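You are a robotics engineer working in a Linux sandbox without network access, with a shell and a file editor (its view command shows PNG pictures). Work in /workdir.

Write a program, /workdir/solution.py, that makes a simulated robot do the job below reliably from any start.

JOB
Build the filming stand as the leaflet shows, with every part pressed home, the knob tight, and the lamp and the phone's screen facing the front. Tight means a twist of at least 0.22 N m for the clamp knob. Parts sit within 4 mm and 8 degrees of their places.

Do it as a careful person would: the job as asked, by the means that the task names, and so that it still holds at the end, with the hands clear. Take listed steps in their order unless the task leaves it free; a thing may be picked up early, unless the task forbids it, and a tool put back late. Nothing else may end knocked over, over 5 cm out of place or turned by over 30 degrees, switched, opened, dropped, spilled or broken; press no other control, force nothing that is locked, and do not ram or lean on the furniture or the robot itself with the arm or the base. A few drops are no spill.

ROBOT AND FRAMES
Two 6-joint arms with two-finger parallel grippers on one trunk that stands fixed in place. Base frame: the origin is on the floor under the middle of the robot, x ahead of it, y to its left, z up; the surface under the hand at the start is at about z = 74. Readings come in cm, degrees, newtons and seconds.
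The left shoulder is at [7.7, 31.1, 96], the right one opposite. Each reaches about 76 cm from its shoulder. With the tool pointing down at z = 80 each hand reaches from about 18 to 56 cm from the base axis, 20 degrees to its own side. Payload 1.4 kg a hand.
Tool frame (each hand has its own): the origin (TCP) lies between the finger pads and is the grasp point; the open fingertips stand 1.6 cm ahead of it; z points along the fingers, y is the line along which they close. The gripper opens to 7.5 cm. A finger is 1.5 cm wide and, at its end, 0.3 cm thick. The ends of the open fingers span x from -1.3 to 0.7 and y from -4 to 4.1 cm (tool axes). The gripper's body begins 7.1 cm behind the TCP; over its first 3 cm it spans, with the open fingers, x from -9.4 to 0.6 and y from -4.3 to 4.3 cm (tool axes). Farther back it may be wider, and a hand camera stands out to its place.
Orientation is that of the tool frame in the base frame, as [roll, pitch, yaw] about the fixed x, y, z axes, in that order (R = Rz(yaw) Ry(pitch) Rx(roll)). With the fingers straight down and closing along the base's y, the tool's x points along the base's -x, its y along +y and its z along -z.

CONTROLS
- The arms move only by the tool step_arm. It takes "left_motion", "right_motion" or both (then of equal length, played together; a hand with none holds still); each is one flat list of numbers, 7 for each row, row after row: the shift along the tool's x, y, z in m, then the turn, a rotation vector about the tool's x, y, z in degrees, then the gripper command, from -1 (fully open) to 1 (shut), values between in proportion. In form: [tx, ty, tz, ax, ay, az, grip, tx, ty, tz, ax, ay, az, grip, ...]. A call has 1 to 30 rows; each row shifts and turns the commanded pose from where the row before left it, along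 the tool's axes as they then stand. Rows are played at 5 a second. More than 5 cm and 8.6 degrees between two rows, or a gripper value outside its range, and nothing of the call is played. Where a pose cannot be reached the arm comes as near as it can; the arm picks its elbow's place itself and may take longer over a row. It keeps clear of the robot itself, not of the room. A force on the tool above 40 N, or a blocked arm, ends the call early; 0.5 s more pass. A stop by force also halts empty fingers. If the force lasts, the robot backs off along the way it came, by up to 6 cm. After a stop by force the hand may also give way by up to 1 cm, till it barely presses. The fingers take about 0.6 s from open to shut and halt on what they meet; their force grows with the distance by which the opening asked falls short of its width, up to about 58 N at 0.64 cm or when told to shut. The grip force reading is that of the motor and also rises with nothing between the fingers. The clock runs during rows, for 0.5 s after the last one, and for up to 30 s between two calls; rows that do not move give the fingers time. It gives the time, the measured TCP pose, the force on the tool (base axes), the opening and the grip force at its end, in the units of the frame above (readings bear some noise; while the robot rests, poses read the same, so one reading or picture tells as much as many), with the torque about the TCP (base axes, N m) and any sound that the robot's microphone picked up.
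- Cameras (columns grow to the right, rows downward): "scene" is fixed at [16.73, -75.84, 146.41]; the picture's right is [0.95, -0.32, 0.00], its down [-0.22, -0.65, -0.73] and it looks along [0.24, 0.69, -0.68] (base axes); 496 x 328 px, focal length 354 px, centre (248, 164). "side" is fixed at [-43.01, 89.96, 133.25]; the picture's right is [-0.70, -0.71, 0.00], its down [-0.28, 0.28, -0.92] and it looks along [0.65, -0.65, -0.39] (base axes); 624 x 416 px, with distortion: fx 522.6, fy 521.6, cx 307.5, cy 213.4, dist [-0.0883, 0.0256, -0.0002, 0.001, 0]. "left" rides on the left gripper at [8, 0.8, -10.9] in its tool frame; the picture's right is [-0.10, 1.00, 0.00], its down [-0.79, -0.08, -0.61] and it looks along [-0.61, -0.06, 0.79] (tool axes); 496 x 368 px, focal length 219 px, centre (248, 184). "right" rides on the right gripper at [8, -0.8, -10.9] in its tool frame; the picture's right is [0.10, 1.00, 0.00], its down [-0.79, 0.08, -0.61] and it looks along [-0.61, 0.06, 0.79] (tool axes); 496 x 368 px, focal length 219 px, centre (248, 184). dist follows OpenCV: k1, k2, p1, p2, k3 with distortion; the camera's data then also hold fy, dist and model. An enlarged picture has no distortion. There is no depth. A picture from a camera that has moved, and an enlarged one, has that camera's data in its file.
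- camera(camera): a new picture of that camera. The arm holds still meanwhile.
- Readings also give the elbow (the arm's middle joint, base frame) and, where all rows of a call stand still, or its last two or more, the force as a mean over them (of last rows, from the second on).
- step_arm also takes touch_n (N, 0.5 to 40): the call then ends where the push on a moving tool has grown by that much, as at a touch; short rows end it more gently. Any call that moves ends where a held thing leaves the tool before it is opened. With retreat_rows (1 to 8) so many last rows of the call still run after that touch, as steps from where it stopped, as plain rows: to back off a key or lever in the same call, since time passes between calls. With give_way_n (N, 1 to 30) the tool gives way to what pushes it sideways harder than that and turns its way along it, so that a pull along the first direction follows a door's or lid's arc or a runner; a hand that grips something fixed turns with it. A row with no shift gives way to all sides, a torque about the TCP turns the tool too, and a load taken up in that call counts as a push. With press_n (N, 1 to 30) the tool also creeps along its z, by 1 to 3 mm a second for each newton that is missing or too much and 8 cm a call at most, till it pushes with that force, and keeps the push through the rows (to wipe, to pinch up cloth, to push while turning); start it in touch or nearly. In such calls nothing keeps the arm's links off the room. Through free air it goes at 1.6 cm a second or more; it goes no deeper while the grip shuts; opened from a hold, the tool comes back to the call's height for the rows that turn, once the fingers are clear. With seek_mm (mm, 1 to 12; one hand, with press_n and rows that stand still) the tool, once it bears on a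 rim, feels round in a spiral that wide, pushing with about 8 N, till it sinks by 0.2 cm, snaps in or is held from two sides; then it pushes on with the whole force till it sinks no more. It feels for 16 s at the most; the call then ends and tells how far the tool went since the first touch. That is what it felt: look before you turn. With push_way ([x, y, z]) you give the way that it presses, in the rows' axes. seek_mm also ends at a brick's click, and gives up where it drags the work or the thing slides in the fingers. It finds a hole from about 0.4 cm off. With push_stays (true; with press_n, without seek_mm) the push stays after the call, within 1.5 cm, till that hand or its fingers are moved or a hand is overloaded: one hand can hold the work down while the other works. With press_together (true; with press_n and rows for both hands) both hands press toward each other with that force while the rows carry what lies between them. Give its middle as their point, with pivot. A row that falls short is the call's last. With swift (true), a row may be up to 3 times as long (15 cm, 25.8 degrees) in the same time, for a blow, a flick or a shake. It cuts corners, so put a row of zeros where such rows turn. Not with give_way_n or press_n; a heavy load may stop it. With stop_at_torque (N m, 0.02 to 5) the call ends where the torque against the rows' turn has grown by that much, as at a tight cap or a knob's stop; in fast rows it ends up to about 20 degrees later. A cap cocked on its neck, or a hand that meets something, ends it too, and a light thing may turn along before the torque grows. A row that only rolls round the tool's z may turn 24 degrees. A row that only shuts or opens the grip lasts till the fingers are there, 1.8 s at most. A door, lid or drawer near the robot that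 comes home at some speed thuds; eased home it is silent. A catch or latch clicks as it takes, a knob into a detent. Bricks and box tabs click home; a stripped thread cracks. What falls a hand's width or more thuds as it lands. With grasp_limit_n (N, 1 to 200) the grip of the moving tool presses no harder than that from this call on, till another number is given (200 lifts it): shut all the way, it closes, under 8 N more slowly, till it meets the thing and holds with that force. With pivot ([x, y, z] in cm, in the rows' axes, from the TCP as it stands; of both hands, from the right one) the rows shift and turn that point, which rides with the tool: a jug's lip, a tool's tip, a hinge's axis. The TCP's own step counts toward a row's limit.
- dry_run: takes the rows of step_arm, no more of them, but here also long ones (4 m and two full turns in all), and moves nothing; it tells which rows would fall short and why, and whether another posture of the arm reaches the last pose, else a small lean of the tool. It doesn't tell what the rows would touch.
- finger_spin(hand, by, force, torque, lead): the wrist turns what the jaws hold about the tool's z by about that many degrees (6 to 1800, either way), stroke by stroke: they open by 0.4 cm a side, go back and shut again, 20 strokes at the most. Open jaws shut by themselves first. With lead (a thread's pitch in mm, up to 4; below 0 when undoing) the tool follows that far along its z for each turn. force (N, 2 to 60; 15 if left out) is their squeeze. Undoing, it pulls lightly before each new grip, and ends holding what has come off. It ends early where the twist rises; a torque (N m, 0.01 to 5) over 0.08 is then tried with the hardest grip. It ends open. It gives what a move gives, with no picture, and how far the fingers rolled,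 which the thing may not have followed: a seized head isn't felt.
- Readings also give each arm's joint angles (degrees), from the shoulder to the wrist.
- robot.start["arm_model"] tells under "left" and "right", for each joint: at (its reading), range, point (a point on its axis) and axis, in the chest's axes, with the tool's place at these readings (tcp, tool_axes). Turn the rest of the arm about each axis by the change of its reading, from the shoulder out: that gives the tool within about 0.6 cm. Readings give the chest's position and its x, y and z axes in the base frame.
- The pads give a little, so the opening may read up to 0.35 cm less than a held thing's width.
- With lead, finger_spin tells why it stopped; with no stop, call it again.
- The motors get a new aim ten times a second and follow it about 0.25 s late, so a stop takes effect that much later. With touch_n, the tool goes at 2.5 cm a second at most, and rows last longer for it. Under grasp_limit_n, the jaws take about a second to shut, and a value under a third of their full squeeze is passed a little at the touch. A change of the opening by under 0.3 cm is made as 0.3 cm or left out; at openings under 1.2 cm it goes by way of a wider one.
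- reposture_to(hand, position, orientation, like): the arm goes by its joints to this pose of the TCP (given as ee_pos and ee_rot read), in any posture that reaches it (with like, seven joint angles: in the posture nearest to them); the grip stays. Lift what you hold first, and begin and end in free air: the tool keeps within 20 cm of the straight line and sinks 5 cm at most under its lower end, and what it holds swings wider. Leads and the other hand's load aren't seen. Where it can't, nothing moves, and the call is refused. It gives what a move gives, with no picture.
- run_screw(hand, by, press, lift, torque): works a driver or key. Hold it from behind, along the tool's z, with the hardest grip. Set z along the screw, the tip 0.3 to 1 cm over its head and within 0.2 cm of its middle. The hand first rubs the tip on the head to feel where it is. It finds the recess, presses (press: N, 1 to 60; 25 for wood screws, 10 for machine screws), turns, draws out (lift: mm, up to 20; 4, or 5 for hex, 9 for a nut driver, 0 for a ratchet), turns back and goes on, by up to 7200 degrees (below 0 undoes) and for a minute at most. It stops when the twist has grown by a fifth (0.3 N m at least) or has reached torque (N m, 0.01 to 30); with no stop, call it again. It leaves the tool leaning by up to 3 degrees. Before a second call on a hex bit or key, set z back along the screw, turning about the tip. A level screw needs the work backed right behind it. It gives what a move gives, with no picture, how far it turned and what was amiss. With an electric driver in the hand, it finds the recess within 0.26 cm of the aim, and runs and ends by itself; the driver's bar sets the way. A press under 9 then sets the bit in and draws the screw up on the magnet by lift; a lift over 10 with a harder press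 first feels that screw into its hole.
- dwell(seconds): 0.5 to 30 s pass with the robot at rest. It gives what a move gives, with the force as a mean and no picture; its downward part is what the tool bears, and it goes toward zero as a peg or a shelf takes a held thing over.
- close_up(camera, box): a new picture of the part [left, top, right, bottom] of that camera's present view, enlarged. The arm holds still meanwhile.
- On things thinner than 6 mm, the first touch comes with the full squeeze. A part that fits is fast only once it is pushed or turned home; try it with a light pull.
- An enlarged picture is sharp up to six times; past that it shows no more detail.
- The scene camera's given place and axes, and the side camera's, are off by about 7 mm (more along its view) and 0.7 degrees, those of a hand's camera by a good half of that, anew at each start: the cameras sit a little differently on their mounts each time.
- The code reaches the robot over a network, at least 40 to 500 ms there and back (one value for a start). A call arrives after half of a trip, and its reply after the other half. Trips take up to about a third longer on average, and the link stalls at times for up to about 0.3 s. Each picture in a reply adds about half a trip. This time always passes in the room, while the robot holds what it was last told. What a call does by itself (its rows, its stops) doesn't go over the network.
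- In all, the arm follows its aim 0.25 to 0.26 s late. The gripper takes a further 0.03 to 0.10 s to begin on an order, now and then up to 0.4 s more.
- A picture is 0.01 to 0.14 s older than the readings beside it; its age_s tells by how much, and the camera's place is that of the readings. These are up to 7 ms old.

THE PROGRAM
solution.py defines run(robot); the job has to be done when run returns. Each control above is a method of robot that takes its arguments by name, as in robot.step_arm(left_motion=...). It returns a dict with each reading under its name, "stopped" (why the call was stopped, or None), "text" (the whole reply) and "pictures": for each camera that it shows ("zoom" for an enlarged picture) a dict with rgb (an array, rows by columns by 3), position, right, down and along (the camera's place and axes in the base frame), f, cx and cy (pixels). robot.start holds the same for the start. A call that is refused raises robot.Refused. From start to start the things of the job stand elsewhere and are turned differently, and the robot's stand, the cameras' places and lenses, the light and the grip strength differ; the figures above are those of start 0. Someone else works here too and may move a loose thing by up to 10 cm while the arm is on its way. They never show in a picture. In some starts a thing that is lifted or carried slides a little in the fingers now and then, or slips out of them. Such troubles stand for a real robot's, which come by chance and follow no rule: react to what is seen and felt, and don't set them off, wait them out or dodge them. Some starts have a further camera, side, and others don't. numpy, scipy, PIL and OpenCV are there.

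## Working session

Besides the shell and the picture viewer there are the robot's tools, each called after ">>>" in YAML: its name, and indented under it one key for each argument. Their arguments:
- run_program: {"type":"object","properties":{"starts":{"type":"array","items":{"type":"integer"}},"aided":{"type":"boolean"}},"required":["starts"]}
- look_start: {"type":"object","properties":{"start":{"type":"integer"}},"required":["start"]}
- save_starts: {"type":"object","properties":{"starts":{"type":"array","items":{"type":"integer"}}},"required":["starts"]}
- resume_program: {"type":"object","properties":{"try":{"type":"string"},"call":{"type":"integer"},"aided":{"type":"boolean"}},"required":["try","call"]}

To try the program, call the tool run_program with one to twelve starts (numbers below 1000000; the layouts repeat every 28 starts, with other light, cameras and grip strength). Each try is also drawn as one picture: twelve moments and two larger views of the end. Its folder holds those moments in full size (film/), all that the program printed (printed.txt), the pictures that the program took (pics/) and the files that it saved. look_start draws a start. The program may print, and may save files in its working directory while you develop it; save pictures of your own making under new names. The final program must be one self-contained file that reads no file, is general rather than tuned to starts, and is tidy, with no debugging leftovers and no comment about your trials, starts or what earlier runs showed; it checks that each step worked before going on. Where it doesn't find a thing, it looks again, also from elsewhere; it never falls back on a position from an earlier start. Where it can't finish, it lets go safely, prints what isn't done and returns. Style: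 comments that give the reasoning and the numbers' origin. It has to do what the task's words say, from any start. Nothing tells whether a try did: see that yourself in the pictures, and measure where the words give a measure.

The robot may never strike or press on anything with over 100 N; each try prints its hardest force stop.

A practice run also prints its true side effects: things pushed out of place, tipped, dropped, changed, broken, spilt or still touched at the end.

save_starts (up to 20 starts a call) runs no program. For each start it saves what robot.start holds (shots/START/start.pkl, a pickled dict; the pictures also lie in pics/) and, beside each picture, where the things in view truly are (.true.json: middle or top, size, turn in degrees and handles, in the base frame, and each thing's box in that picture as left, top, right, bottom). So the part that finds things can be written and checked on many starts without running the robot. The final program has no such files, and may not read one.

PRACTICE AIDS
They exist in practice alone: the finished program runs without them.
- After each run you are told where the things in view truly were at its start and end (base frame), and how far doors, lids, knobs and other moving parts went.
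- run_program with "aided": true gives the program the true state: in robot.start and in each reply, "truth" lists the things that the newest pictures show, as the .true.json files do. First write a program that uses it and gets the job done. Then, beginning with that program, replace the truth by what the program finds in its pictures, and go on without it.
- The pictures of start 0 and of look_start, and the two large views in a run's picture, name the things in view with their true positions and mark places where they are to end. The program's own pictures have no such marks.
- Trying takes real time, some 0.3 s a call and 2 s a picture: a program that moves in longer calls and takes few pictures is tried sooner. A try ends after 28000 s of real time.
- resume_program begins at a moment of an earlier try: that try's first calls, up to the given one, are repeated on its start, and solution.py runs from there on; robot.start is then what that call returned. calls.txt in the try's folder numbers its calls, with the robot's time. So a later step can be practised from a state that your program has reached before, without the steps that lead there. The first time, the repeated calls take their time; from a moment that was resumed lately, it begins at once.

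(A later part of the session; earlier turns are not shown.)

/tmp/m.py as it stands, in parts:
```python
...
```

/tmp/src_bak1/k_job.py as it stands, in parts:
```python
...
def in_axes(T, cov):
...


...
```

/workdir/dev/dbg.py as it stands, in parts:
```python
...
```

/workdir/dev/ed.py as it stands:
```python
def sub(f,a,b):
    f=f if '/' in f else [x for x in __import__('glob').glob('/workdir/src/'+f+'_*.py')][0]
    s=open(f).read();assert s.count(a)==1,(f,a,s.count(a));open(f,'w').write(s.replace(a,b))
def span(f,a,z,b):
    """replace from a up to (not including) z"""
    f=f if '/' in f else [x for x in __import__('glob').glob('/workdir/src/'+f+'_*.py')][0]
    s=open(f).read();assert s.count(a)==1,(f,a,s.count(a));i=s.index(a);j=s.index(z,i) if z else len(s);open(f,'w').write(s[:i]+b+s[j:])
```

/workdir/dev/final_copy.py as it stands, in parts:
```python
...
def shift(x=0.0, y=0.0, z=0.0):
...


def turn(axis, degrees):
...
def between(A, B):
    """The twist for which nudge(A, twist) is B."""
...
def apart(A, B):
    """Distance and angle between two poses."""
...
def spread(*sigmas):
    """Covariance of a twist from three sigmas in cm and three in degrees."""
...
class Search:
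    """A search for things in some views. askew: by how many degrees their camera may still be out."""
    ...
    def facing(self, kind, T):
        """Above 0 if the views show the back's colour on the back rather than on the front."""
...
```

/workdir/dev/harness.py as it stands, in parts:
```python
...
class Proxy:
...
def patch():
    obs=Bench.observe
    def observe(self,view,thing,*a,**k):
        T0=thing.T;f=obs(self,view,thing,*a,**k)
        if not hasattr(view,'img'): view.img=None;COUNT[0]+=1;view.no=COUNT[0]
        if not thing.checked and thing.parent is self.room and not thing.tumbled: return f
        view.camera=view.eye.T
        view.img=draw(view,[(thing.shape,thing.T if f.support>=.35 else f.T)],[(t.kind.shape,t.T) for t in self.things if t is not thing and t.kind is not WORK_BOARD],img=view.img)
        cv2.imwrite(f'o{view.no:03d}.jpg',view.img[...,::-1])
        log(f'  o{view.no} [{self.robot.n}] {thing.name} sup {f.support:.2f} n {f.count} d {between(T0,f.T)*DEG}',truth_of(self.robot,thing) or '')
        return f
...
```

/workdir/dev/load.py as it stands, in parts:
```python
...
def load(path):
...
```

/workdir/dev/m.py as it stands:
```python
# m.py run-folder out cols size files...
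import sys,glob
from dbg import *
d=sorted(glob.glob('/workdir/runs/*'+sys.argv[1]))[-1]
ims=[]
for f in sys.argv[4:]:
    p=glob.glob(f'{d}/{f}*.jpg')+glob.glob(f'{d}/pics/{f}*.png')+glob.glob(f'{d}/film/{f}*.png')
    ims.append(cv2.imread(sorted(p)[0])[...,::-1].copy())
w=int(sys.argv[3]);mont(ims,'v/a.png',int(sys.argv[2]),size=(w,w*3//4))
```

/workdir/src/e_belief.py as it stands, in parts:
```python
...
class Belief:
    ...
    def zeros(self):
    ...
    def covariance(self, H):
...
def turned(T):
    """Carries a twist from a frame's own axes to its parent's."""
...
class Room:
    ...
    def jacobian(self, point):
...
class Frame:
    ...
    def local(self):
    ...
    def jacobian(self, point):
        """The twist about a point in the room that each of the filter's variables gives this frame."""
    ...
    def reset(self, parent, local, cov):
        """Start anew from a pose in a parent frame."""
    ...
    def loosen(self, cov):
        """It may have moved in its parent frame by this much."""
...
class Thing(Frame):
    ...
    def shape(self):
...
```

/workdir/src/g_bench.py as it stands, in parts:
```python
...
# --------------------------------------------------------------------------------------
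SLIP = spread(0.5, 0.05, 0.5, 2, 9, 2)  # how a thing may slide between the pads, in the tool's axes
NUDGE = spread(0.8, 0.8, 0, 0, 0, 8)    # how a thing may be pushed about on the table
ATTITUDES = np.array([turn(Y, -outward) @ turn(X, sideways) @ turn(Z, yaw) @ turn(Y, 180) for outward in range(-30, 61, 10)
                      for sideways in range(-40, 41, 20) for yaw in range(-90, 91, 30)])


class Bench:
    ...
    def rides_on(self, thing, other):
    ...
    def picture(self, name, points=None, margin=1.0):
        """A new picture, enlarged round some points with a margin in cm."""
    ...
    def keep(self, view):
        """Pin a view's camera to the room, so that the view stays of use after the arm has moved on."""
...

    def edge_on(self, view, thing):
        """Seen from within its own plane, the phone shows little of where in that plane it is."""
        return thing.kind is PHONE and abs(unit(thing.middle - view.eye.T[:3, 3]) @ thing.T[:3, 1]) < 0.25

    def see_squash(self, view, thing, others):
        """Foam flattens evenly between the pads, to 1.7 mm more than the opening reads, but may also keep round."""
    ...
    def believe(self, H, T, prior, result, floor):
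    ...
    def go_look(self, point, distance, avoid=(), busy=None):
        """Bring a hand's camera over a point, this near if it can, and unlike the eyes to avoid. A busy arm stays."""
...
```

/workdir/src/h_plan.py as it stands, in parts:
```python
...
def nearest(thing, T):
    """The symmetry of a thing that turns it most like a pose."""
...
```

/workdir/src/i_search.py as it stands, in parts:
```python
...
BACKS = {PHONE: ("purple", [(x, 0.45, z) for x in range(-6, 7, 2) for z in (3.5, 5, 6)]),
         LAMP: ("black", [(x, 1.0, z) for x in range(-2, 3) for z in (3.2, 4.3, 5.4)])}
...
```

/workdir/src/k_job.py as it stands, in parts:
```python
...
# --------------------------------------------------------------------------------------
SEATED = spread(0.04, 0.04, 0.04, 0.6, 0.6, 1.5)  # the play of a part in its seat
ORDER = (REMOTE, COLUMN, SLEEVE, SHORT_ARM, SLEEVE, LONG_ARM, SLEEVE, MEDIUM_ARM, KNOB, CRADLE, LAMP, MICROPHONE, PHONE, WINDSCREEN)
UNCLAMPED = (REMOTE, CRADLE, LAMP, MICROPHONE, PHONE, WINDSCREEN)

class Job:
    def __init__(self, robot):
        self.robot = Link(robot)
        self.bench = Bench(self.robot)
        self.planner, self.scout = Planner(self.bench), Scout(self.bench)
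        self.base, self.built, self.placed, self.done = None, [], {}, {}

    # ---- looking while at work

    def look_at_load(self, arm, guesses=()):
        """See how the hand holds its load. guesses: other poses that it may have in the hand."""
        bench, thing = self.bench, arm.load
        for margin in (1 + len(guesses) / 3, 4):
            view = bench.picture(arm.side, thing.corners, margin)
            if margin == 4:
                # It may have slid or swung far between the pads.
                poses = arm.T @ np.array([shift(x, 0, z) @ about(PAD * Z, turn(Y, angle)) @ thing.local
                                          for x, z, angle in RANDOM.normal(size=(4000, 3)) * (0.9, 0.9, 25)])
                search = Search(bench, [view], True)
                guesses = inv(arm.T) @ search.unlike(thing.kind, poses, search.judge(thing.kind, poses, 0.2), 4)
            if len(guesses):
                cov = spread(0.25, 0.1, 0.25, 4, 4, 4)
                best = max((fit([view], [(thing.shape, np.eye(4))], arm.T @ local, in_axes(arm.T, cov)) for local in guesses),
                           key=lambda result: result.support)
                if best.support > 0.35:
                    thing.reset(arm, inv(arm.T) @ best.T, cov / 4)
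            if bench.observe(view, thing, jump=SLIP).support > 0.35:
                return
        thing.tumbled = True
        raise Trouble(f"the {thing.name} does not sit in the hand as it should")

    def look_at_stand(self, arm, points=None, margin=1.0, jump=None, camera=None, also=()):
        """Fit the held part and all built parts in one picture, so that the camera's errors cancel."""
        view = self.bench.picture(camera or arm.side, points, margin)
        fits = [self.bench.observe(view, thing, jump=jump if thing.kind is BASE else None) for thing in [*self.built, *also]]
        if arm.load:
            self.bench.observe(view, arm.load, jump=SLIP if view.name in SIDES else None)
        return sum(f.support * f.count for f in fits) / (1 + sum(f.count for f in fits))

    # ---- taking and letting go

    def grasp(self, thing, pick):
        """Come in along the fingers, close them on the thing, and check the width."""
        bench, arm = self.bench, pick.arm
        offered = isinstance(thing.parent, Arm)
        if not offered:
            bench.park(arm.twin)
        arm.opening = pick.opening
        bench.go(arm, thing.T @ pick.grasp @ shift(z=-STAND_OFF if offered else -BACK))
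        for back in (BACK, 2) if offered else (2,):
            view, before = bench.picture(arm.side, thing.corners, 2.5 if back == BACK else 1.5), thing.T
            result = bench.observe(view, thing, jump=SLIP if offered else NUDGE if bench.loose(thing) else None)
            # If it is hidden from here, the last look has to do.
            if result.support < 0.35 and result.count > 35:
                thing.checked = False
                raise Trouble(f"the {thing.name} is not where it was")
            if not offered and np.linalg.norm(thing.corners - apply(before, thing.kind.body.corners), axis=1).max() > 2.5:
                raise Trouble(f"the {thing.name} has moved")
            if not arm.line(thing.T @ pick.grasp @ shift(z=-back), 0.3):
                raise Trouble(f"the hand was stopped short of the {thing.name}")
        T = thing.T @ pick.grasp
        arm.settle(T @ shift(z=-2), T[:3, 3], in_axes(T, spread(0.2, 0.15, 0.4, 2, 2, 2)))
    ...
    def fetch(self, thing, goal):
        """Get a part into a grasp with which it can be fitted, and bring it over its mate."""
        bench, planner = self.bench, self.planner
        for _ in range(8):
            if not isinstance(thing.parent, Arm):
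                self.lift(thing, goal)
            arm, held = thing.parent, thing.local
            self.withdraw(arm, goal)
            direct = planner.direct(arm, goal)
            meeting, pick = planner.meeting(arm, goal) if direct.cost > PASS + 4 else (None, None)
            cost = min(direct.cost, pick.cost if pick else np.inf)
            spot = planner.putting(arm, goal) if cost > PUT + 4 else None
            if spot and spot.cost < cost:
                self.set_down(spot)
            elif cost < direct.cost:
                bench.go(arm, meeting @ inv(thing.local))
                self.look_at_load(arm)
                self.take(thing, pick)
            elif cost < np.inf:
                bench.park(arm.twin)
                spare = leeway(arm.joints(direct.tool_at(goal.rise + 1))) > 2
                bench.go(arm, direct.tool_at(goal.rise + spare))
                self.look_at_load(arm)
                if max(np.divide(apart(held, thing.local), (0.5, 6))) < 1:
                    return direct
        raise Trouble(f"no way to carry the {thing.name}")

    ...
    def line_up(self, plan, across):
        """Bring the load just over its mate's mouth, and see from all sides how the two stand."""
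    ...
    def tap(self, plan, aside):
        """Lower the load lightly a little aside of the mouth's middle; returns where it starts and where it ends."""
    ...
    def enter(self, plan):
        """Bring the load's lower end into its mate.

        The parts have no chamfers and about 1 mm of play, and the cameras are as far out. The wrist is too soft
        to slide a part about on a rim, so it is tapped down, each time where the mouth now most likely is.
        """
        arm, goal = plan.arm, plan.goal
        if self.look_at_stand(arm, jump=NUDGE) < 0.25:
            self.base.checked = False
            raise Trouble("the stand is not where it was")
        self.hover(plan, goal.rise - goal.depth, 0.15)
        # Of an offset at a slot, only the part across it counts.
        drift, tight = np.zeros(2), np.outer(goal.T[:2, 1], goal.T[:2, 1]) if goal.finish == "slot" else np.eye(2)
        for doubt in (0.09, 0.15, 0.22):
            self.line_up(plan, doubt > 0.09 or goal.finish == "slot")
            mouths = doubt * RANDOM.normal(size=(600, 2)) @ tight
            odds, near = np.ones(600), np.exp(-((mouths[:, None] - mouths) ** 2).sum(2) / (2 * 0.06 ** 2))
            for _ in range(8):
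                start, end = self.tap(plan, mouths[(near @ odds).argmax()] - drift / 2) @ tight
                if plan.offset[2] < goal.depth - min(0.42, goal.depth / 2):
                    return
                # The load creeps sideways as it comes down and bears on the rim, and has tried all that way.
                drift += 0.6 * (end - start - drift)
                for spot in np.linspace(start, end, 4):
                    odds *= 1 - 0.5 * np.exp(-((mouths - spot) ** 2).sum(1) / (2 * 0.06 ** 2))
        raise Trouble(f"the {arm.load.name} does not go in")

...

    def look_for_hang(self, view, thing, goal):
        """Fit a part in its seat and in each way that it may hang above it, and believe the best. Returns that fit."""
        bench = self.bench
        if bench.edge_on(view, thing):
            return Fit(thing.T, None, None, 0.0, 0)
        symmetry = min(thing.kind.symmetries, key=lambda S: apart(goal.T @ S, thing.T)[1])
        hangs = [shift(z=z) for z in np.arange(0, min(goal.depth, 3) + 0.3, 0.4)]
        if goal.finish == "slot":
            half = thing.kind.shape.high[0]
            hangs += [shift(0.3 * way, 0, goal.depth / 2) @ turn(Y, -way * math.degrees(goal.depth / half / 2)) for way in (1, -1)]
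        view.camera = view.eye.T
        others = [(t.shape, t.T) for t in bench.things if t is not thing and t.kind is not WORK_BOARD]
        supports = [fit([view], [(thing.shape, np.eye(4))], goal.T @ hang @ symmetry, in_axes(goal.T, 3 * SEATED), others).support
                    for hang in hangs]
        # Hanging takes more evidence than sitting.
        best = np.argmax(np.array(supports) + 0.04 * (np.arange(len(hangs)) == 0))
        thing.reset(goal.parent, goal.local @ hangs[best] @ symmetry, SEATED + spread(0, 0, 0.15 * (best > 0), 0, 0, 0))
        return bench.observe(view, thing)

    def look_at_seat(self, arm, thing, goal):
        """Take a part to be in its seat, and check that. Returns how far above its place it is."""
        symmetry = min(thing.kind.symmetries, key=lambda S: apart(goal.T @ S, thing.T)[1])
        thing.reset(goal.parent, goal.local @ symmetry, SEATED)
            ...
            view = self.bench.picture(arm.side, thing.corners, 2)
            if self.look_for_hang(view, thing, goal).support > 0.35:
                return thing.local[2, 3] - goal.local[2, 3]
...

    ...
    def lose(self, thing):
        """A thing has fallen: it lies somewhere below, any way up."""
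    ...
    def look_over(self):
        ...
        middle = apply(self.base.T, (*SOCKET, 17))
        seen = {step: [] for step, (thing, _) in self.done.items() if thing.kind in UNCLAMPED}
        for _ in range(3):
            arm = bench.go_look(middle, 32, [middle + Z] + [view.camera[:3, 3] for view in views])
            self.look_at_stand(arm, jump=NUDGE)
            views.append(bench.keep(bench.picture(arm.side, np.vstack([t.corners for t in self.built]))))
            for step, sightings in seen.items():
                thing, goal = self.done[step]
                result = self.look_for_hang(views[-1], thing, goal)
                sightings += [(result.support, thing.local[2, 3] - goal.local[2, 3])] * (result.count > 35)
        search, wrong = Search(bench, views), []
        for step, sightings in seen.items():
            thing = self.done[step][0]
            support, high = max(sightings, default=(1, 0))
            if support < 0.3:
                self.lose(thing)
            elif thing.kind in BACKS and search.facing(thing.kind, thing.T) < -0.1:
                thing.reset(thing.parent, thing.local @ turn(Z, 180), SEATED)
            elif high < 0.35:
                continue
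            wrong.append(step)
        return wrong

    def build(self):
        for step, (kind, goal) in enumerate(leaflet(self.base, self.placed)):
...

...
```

```bash
cd /workdir; ./py dev/m.py 049_start90 3 520 o214 o215 o218 o234 o236 o243; ./l3 047_
```

```text
047_start84: |base@76 L PUT L PUT L |remote@140 L t1 |column@176 R L t1 L |sleeve@249 L t1 |shor@282 L t2 |sleeve@327 L t1 |long@369 L t2 |sleeve@419 L t2 |medi@462 L t2 |knob@517 L t1 h0.86 |cradle@669 R t1 h0.38 |lamp@715 R L t9 h0.44 |microp@835 R L t2 nosnap L |phone@921 R t3 h0.64 L |windsc@1536 R L t1 |over@1614 WRONG [12]  |phone@1628 h0.84 L |over@1651 WRONG [12]  |phone@1665 h0.69 L |over@1687 WRONG [12]  <<1701 Giving up: some parts do not stay as they should. Not done: phone>> t=2846
047_start87: |base@69 L PUT L PUT R PUT L L L |remote@191 R t2 |column@235 R L t1 |sleeve@322 L t2 |shor@378 L t1 |sleeve@417 L t1 |long@450 L t1 |sleeve@498 L t5 |medi@545 L t1 |knob@573 L t3 h0.84 |cradle@763 R L t4 |lamp@842 R L t1 |microp@917 R L t2 |phone@993 R t1 |windsc@1044 R L t24 <<1269 the windscreen does not go in.>> |windsc@1270 t24 <<1480 the windscreen does not go in.>> |afresh@1482 PUT L t1 |over@1543 WRONG []  <<1556 The stand is built and checked.>> t=2631
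047_start89: |base@75 L PUT L PUT L L L L L L |remote@216 R t1 |column@259 R L t1 |sleeve@318 L t1 |shor@352 L t2 |sleeve@395 L t2 |long@439 L t2 |sleeve@485 L t1 |medi@527 L t1 |knob@567 L t1 h0.77 |cradle@730 R L t1 |lamp@788 R t1 |microp@834 R L t1 |phone@890 R t5 |windsc@946 R PUT R L t1 |over@1014 WRONG []  <<1025 The stand is built and checked.>> t=1911
047_start90: <<58 Leaving out a view: the right arm was stopped on its way.>> |base@71 R PUT L L |remote@128 R t1 |column@166 R L t1 |sleeve@224 L <<228 the sleeve is not where it was.>> |sleeve@231 L t1 |shor@273 L t2 |sleeve@320 L t1 |long@363 L t1 |sleeve@403 L t1 |medi@445 R t1 |knob@495 L t2 |cradle@665 R t1 |lamp@711 R <<725 the fingers did not close on the lamp as planned.>> |lamp@728 R L <<758 the hand was stopped short of the lamp.>> |afresh@762 PUT R L t3 |microp@843 R L t1 |phone@902 R t24 <<1074 the phone does not go in.>> |phone@1076 t3 |windsc@1104 R L <<1141 the windscreen does not sit in the hand as it should.>> |windsc@1142 PUT SEEK R <<1175 the windscreen does not sit in the hand as it should.>> |afresh@1176 PUT R L <<1219 the windscreen does not sit in the hand as it should.>> |windsc@1220 PUT SEEK R PUT R L t20 nosnap <<1468 the windscreen is not in its seat.>> |afresh@1469 SEEK L PUT L PUT <<1512 the windscreen does not sit in the hand as it should.>> |windsc@1513 PUT SEEK R L t24 <<1724 the windscreen does not go in.>> <<1724 Giving up: six tries have failed. Not done: windscreen>> PUT <<1725 no free way for the left arm.>> PUT t=2924
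047_start91: |base@80 L PUT L |remote@113 R PUT R t3 |column@182 R L t1 |sleeve@243 L t1 |shor@287 L t1 |sleeve@332 L t2 |long@374 L t1 |sleeve@407 L t1 |medi@441 R t1 |knob@495 L t1 h0.83 |cradle@650 R L t1 |lamp@712 R L t1 |microp@777 R L t1 |phone@838 R t10 |windsc@938 R PUT R L t1 |over@1026 WRONG []  <<1040 The stand is built and checked.>> t=1883
047_start92: |base@79 L PUT L |remote@117 R t3 |column@162 R L t1 |sleeve@229 L t2 |shor@290 L t2 |sleeve@344 L t1 |long@374 L t1 |sleeve@419 L t1 |medi@451 L t1 |knob@484 L t1 h0.86 |cradle@641 R t1 h0.37 |lamp@686 R t1 |microp@725 R <<740 the microphone does not sit in the hand as it should.>> |microp@741 PUT R L t1 |phone@802 R <<827 no way to carry the phone.>> |phone@828 <<828 no way to carry the phone.>> |afresh@829 <<829 no way to carry the phone.>> |phone@830 <<830 no way to carry the phone.>> |afresh@831 <<831 no way to carry the phone.>> |phone@832 <<832 no way to carry the phone.>> <<832 Giving up: six tries have failed. Not done: phone, windscreen>> PUT t=1542
```

View /workdir/v/a.png

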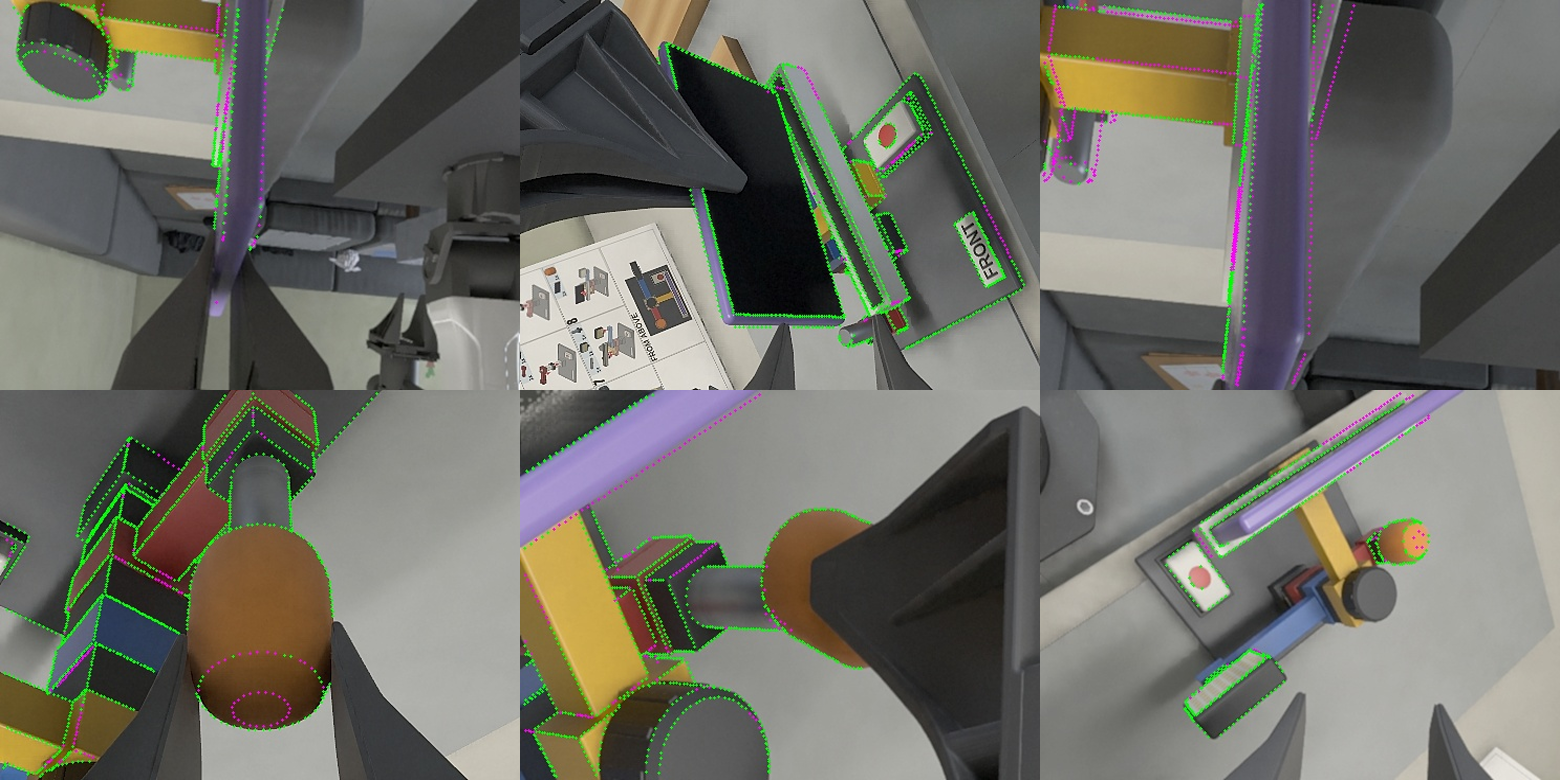

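```bash
cd /workdir; cat > /tmp/e.py <<'E'
from ed import *
span('g','    def observe(self','    def edge_on(','''    def observe(self, view, thing, jump=None, riders=()):
        """Fit a thing in a view and, if enough of its edges are there, believe it. Returns the fit.

        jump: the covariance of a slip or a push that the thing may or may not have had.
        riders: things that are fitted as one with it; together they are harder to mistake.
        """
        T, view.camera = thing.T, view.eye.T
        H = thing.jacobian(T[:3, 3]) - view.eye.jacobian(T[:3, 3])
        others = [(t.shape, t.T) for t in self.things if t not in (thing, *riders) and t.kind is not WORK_BOARD]
        # However sharp the picture, the shapes and the lens are true to 0.15 mm across, 0.4 % in range.
        sight = thing.middle - view.camera[:3, 3]
        floor = spread(0.015, 0.015, 0.015, 0.15, 0.15, 0.15) + 4 * SEATED * bool(riders)
        floor[:3, :3] += 0.004 ** 2 * np.outer(sight, sight)
        if self.edge_on(view, thing):
            floor, jump = floor + in_axes(T, spread(0.6, 0, 0.6, 0, 5, 0)), None
        if thing.kind.soft and view.eye.parent is thing.parent:
            floor[:3, :3] += 0.02 ** 2 * np.outer(sight, sight)
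            self.see_squash(view, thing, others)
        prior, items = self.belief.covariance(H) + floor, [(t.shape, inv(T) @ t.T) for t in (thing, *riders)]
        result = fit([view], items, T, prior, others)
        if jump is not None:
            wider = prior + in_axes(thing.parent.T, jump)
            afar = max((fit([view], items, T, wider, others, start, wide=start is None) for start in (result.T, None, None)),
                       key=lambda option: option.support)
            change = between(T, afar.T)
            surprise = change @ inv(prior + afar.cov) @ change
            better = afar.support > result.support + (-0.02 if surprise > 25 else 0.07)
            # A few edge points can be fitted almost anywhere.
            if better and afar.support >= SEEN and afar.count > 35:
                thing.loosen(jump)
                result, prior = afar, wider
        if result.support >= SEEN:
            self.believe(H, T, prior, result, floor)
        return result

''')
sub('g','''SLIP = spread(0.5, 0.05, 0.5, 2, 9, 2)  # how a thing may slide between the pads, in the tool's axes
NUDGE = spread(0.8, 0.8, 0, 0, 0, 8)    # how a thing may be pushed about on the table
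''','''SLIP = spread(0.5, 0.05, 0.5, 2, 9, 2)            # how a thing may slide between the pads, in the tool's axes
NUDGE = spread(0.8, 0.8, 0, 0, 0, 8)              # how a thing may be pushed about on the table
SEATED = spread(0.04, 0.04, 0.04, 0.6, 0.6, 1.5)  # the play of a part in its seat
SEEN = 0.35                                       # the share of a thing's edges that a picture has to bear out
''')
sub('k','SEATED = spread(0.04, 0.04, 0.04, 0.6, 0.6, 1.5)  # the play of a part in its seat\n','')
span('k','        fits = [self.bench.observe(view, thing, jump=jump if','    # ---- taking and letting go','''        whole = self.bench.observe(view, self.base, jump, self.built[1:])
        for thing in [*self.built, *also][len(self.built) == 1:]:
            self.bench.observe(view, thing)
        if arm.load:
            self.bench.observe(view, arm.load, jump=SLIP if view.name in SIDES else None)
        return whole.support

''')
span('k','    def look_for_hang(','    def look_at_seat(','''    def look_for_hang(self, views, thing, goal):
        """Fit a part in its seat and in each way that it may hang above it, and believe the best.

        Returns its support, or None if the views show too little of the part.
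        """
        bench = self.bench
        symmetry = nearest_turn(thing, goal)
        hangs = [shift(z=z) for z in np.arange(0, min(goal.depth, 3) + 0.3, 0.4)]
        if goal.finish == "slot":
            half = thing.kind.shape.high[0]
            hangs += [shift(0.3 * way, 0, goal.depth / 2) @ turn(Y, -way * math.degrees(goal.depth / half / 2)) for way in (1, -1)]
        others = [(t.shape, t.T) for t in bench.things if not (t is thing or bench.rides_on(t, thing) or t.kind is WORK_BOARD)]
        riders = [(t.shape, inv(thing.T) @ t.T) for t in bench.things if t is thing or bench.rides_on(t, thing)]
        views = [view for view in views if not bench.edge_on(view, thing)]
        tallies = np.zeros((len(hangs), 2))
        for view, (tally, hang) in itertools.product(views, zip(tallies, hangs)):
            view.camera = view.eye.T
            result = fit([view], riders, goal.T @ hang @ symmetry, in_axes(goal.T, 3 * SEATED), others)
            tally += result.support * result.count, result.count
        if tallies[0, 1] < 35:
            return None
        supports = tallies[:, 0] / np.maximum(tallies[:, 1], 35)
        # Hanging takes more evidence than sitting.
        best = np.argmax(supports + 0.04 * (np.arange(len(hangs)) == 0))
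        thing.reset(goal.parent, goal.local @ hangs[best] @ symmetry, SEATED + spread(0, 0, 0.15 * (best > 0), 0, 0, 0))
        for view in views:
            bench.observe(view, thing)
        return supports[best]

''')
sub('k','''        symmetry = min(thing.kind.symmetries, key=lambda S: apart(goal.T @ S, thing.T)[1])
        thing.reset(goal.parent, goal.local @ symmetry, SEATED)''','''        thing.reset(goal.parent, goal.local @ nearest_turn(thing, goal), SEATED)''')
sub('k','if self.look_for_hang(view, thing, goal).support > 0.35:','if (self.look_for_hang([view], thing, goal) or 0) > SEEN:')
sub('k','''class Job:''','''def nearest_turn(thing, goal):
    """The symmetry by which a part at its goal is turned."""
    return inv(nearest(thing, goal.T))


class Job:''')
span('k','        seen = {step: [] for step','    def build(self):','''        for _ in range(3):
            arm = bench.go_look(middle, 32, [middle + Z] + [view.camera[:3, 3] for view in views])
            self.look_at_stand(arm, jump=NUDGE)
            views.append(bench.keep(bench.picture(arm.side, np.vstack([t.corners for t in self.built]))))
        search, wrong = Search(bench, views), []
        for step, (thing, goal) in self.done.items():
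            support = self.look_for_hang(views, thing, goal) if thing.kind in UNCLAMPED else None
            if support is None:
                continue
            if support < 0.25:
                self.lose(thing)
            elif thing.kind in BACKS and search.facing(thing.kind, thing.T) < -0.1:
                thing.reset(thing.parent, thing.local @ turn(Z, 180), SEATED)
            elif thing.local[2, 3] < goal.local[2, 3] + 0.35:
                continue
            wrong.append(step)
        return wrong

''')
sub('k','''        for doubt in (0.09, 0.15, 0.22):
            self.line_up(plan, doubt > 0.09 or goal.finish == "slot")''','''        for doubt, taps in ((0.09, 4), (0.09, 6), (0.15, 8), (0.22, 8)):
            # The holding hand's camera is a poor judge of the phone and of the foam.
            self.line_up(plan, taps > 4 or goal.finish == "slot" or arm.load.kind.soft)''')
sub('k','''            for _ in range(8):
                start, end = self.tap(''','''            for _ in range(taps):
                start, end = self.tap(''')
s=open('/workdir/src/k_job.py').read().replace('support > 0.35','support > SEEN').replace('support < 0.35','support < SEEN');open('/workdir/src/k_job.py','w').write(s)
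E
./py /tmp/e.py; grep -n "observe(" src/*.py dev/harness.py | grep -v "def " | cut -c1-170; cat src/j_scout.py
```

```text
src/i_search.py:340:                self.bench.observe(view, thing, 0.45)
src/i_search.py:390:            bench.observe(view, thing)
src/j_scout.py:142:            bench.observe(views[-1], thing, 0.5, NUDGE if len(views) == 1 else None)
src/k_job.py:41:            if bench.observe(view, thing, jump=SLIP).support > SEEN:
src/k_job.py:49:        whole = self.bench.observe(view, self.base, jump, self.built[1:])
src/k_job.py:51:            self.bench.observe(view, thing)
src/k_job.py:53:            self.bench.observe(view, arm.load, jump=SLIP if view.name in SIDES else None)
src/k_job.py:68:            result = bench.observe(view, thing, jump=SLIP if offered else NUDGE if bench.loose(thing) else None)
src/k_job.py:178:        thing.checked = bench.observe(bench.picture(arm.side, thing.corners, 1.5), thing, jump=NUDGE).support > 0.5
src/k_job.py:384:            bench.observe(view, thing)
from i_search import *

# --------------------------------------------------------------------------------------
# Where to look: over the whole table at first, then closely at each thing before it is taken.
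# --------------------------------------------------------------------------------------
LANDMARKS = [PARTS_BLOCK, PHONE_BLOCK, BASE, LONG_ARM, MEDIUM_ARM, SHORT_ARM]
SMALL_PARTS = [PHONE, KNOB, SLEEVE, SLEEVE, SLEEVE, WINDSCREEN, REMOTE, LAMP, CRADLE, COLUMN, MICROPHONE]
FAINT = 0.12  # true fits score 0.2 to 0.6, chance ones seldom over 0.15
# Points in the board's frame at which the hands' cameras are aimed; each sees some 15 cm round its point.
STATIONS = [(-35, 11), (-33, -11), (-11, -11), (-11, 11), (11, 11), (11, -11), (33, -11), (35, 11)]


def patch_of_table(T, wide, deep):
    return apply(T, [(x * wide / 2, y * deep / 2, z) for x in (-1, 1) for y in (-1, 1) for z in (0, 3)])


class Scout:
    def __init__(self, bench):
        self.bench = bench

    def scene_tiles(self):
        """Enlarged pictures of the board and the table round it, from the fixed camera."""
        return [self.bench.picture("scene", patch_of_table(self.bench.board.T @ shift(x, y), 36, 25))
                for x in (-36, 0, 36) for y in (-11, 14)]

    def hand_views(self, points, avoid=(), margin=16):
        bench, views = self.bench, []
        for point in points:
            try:
                arm = bench.go_look(point, 38, avoid)
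                views.append(bench.keep(bench.picture(arm.side, point[None], margin)))
            except Trouble as trouble:
                print(f"Leaving out a view: {trouble}.")
        return views

    def stations(self, further=1.0):
        return apply(self.bench.board.T, [(further * x, further * y, 0) for x, y in STATIONS])

    def locate_board(self):
        bench = self.bench
        for name in sorted(bench.eyes.keys() - SIDES):
            search = Search(bench, [bench.picture(name)])
            share, T = find_board(search.clues[0])
            if share > 0.3:
                result = fit([search.clues[0].view], [(WORK_BOARD.shape, np.eye(4))], T, spread(0.8, 0.8, 0.2, 0.3, 0.3, 1))
                return search.adopt(WORK_BOARD, result)
        raise Trouble("the work board is not to be seen")

    def survey(self):
        bench = self.bench
        bench.things = []
        # Until the things are known, the arms keep above the tallest, a column standing in its block.
        tallest = BOARD - TABLE + 16.1
        bench.unseen = [(Shape(box(70, 160, 0, tallest, "black"), None), shift(52, 0, TABLE))]
        for arm in bench.arms.values():
            bench.calibrate_eye(arm)
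            bench.park(arm)
        board = self.locate_board()
        leaflet_zone = Shape(box(120, 20, 0, 27, "black", (0, 38)), None), board.T
        bench.unseen = [(Shape(box(120, 44, 0, tallest, "black", (0, 8)), None), board.T), leaflet_zone]
        views = self.scene_tiles()
        if bench.picture("scene").unhidden(self.stations(), []).mean() < 0.8:
            # A parked arm is in the camera's way; stretched forward, it hides another part of the board.
            arm = bench.arms["left" if bench.eyes["scene"].T[1, 3] > 0 else "right"]
            bench.go(arm, shift(*foot(arm.side)) @ shift(24, 0, 4) @ turn(Y, 180))
            views += self.scene_tiles()
        self.clear_up(*self.take_stock(views, self.hand_views(self.stations())))
        bench.unseen = [] if bench.all(LEAFLET) else [leaflet_zone]
        for thing in bench.things:
            if thing is not board:
                bench.lay(thing)

    def calibrate(self, groups):
        """Correct the cameras and the arms' readings by the large things, which all lie flat on the board.

        Each group of views is searched by itself. Sightings that agree are of one thing and tie their
        cameras together; one that agrees with no other, as a wrong one would, stays by itself.
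        """
        bench, sightings, marks = self.bench, [], []
        for views in groups:
            search = Search(bench, views, askew=2.5 * (views[0].name in SIDES))
            for kind in LANDMARKS:
                result = search.best(PHONE_IN_BLOCK if kind is PHONE_BLOCK else kind)
                for view in search.showing(kind, result.T)[:1] if result.score > 0.19 else ():
                    sightings.append((result, kind, view, inv(view.camera) @ result.T))
        for result, kind, view, seen in sorted(sightings, key=lambda sighting: -sighting[0].score):
            T = view.eye.T @ seen
            # From so far, a thing's range and lean are much less sure than its place in the picture.
            floor, sight = spread(0.08, 0.08, 0.08, 1.5, 1.5, 0.6), T[:3, 3] - view.eye.T[:3, 3]
            floor[:3, :3] += (0.015 * norm(sight) / min(norm(sight), 110)) ** 2 * np.outer(sight, sight)
            flat = shift(*T[:2, 3], BOARD) @ turn(Z, heading(T[:, 0]))
            marks.append(Thing(kind, bench.room, flat, spread(5, 5, 0.05, 0.2, 0.2, 10)))
            for mark in marks:
                H, off = mark.jacobian(T[:3, 3]) - view.eye.jacobian(T[:3, 3]), between(mark.T, T)
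                if mark.kind is kind and off @ inv(bench.belief.covariance(H) + result.cov + floor) @ off < 22:
                    bench.belief.update(H, inv(result.cov), inv(result.cov) @ off, floor)
                    break

    def take_stock(self, far_views, near_views):
        """Find what these views show. Returns the search and the kinds that are missing."""
        self.calibrate([far_views] + [[view] for view in near_views])
        search = Search(self.bench, far_views + near_views)
        missing = search.collect(LANDMARKS, 0.2)
        for view in near_views:
            search.check(view)
        return search, search.collect(missing + [LEAFLET] + SMALL_PARTS, FAINT)

    def clear_up(self, search, missing):
        """Take closer views of what is in doubt, and wider ones while something is missing; then seek both anew."""
        bench = self.bench
        for further in (1.3, 0.6, 1.0):
            doubtful = [t for t in bench.things if not t.sure and t.kind not in (WORK_BOARD, LEAFLET)]
            lacking = set(missing) - {LEAFLET}
            if not lacking and (further == 1.0 or not doubtful):
                break
            for point, margin in [(t.middle, t.shape.reach + 5) for t in doubtful] + [(p, 16) for p in self.stations(further) if lacking]:
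                eyes = [clue.view.camera[:3, 3] for clue in search.clues if clue.view.holds(clue.view.project(point), 40)]
                search.admit(self.hand_views([point], eyes[-2:], margin))
            bench.things = [t for t in bench.things if t not in doubtful]
            missing = search.collect(missing + [t.kind for t in doubtful], FAINT)

    def look_for(self, thing, views, doubted=()):
        """Seek a thing in some views and believe a fair fit; the doubted things are not taken as known."""
        bench, known = self.bench, self.bench.things
        bench.things = [t for t in known if t is not thing and t not in doubted and not bench.rides_on(t, thing)]
        try:
            search = Search(bench, views, thing.tumbled)
            result = search.best(thing.kind, thing.T)
            if result.score > FAINT:
                search.adopt(thing.kind, result, thing)
                bench.lay(thing)
        finally:
            bench.things = known
        return result

    def confirm(self, thing):
        """Look at a thing from near, and from further sides while it is not clear how it lies."""
        bench, kind, views = self.bench, thing.kind, []
        while len(views) < 3:
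            arm = bench.go_look(thing.middle, 21 + kind.shape.reach / 2, [view.camera[:3, 3] for view in views])
            views.append(bench.keep(bench.picture(arm.side, thing.corners, 4)))
            bench.observe(views[-1], thing, 0.5, NUDGE if len(views) == 1 else None)
            result = self.look_for(thing, views)
            if result.score > 0.25 and result.clear or result.score < FAINT and len(views) > 1:
                break
        return result.score > FAINT

    def seek(self, thing):
        """Find a thing that is not where it was thought to be: nearby at first, then anywhere, then from other sides."""
        bench, here, eyes = self.bench, np.r_[thing.middle[:2], BOARD], []
        for points in ([here], self.stations(), self.stations(1.3)):
            views = self.hand_views(points, eyes)
            eyes += [view.camera[:3, 3] for view in views]
            for arm in bench.arms.values():
                bench.park(arm)
            views += self.scene_tiles() if len(points) > 1 else [bench.picture("scene", patch_of_table(shift(*here), 28, 28))]
            # What has only been seen from afar may be this very thing, taken for another.
            doubted = [t for t in bench.things if not (t.checked or t.sure) and t.kind in SMALL_PARTS and t.kind is not thing.kind]
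            for others in ([], doubted)[:1 + bool(doubted)]:
                if self.look_for(thing, views, others).score > FAINT and self.confirm(thing):
                    return True
        return False

    def inspect(self, thing):
        """Make sure of where and how a loose thing lies."""
        if not (thing.checked or self.confirm(thing) or self.seek(thing)):
            raise Trouble(f"the {thing.name} is nowhere to be seen")
        thing.checked, thing.tumbled = True, False

    def missing(self, kind):
        """Seek a thing that has not been seen at all."""
        thing = Thing(kind, self.bench.room, self.bench.board.T @ kind.rests[0], spread(2, 2, 2, 5, 5, 5))
        self.bench.things.append(thing)
        if not self.seek(thing):
            self.bench.things.remove(thing)
            raise Trouble(f"no {kind.name} is to be seen")
        thing.checked = True
        return thing
```

```bash
cd /workdir; wc -l src/*.py; cat solution.py; cat resume.txt
```

```text
   261 src/a_geom.py
   197 src/b_vision.py
    88 src/c_kinematics.py
   178 src/d_parts.py
   122 src/e_belief.py
   209 src/f_arm.py
   289 src/g_bench.py
   471 src/h_plan.py
   413 src/i_search.py
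   178 src/j_scout.py
   553 src/k_job.py
  2959 total
import sys; sys.path[:0]=['/workdir/dev','/workdir/src']
import aid
def run(robot): aid.main(robot)
047_start90 902
047_start84 921
047_start92 802
```

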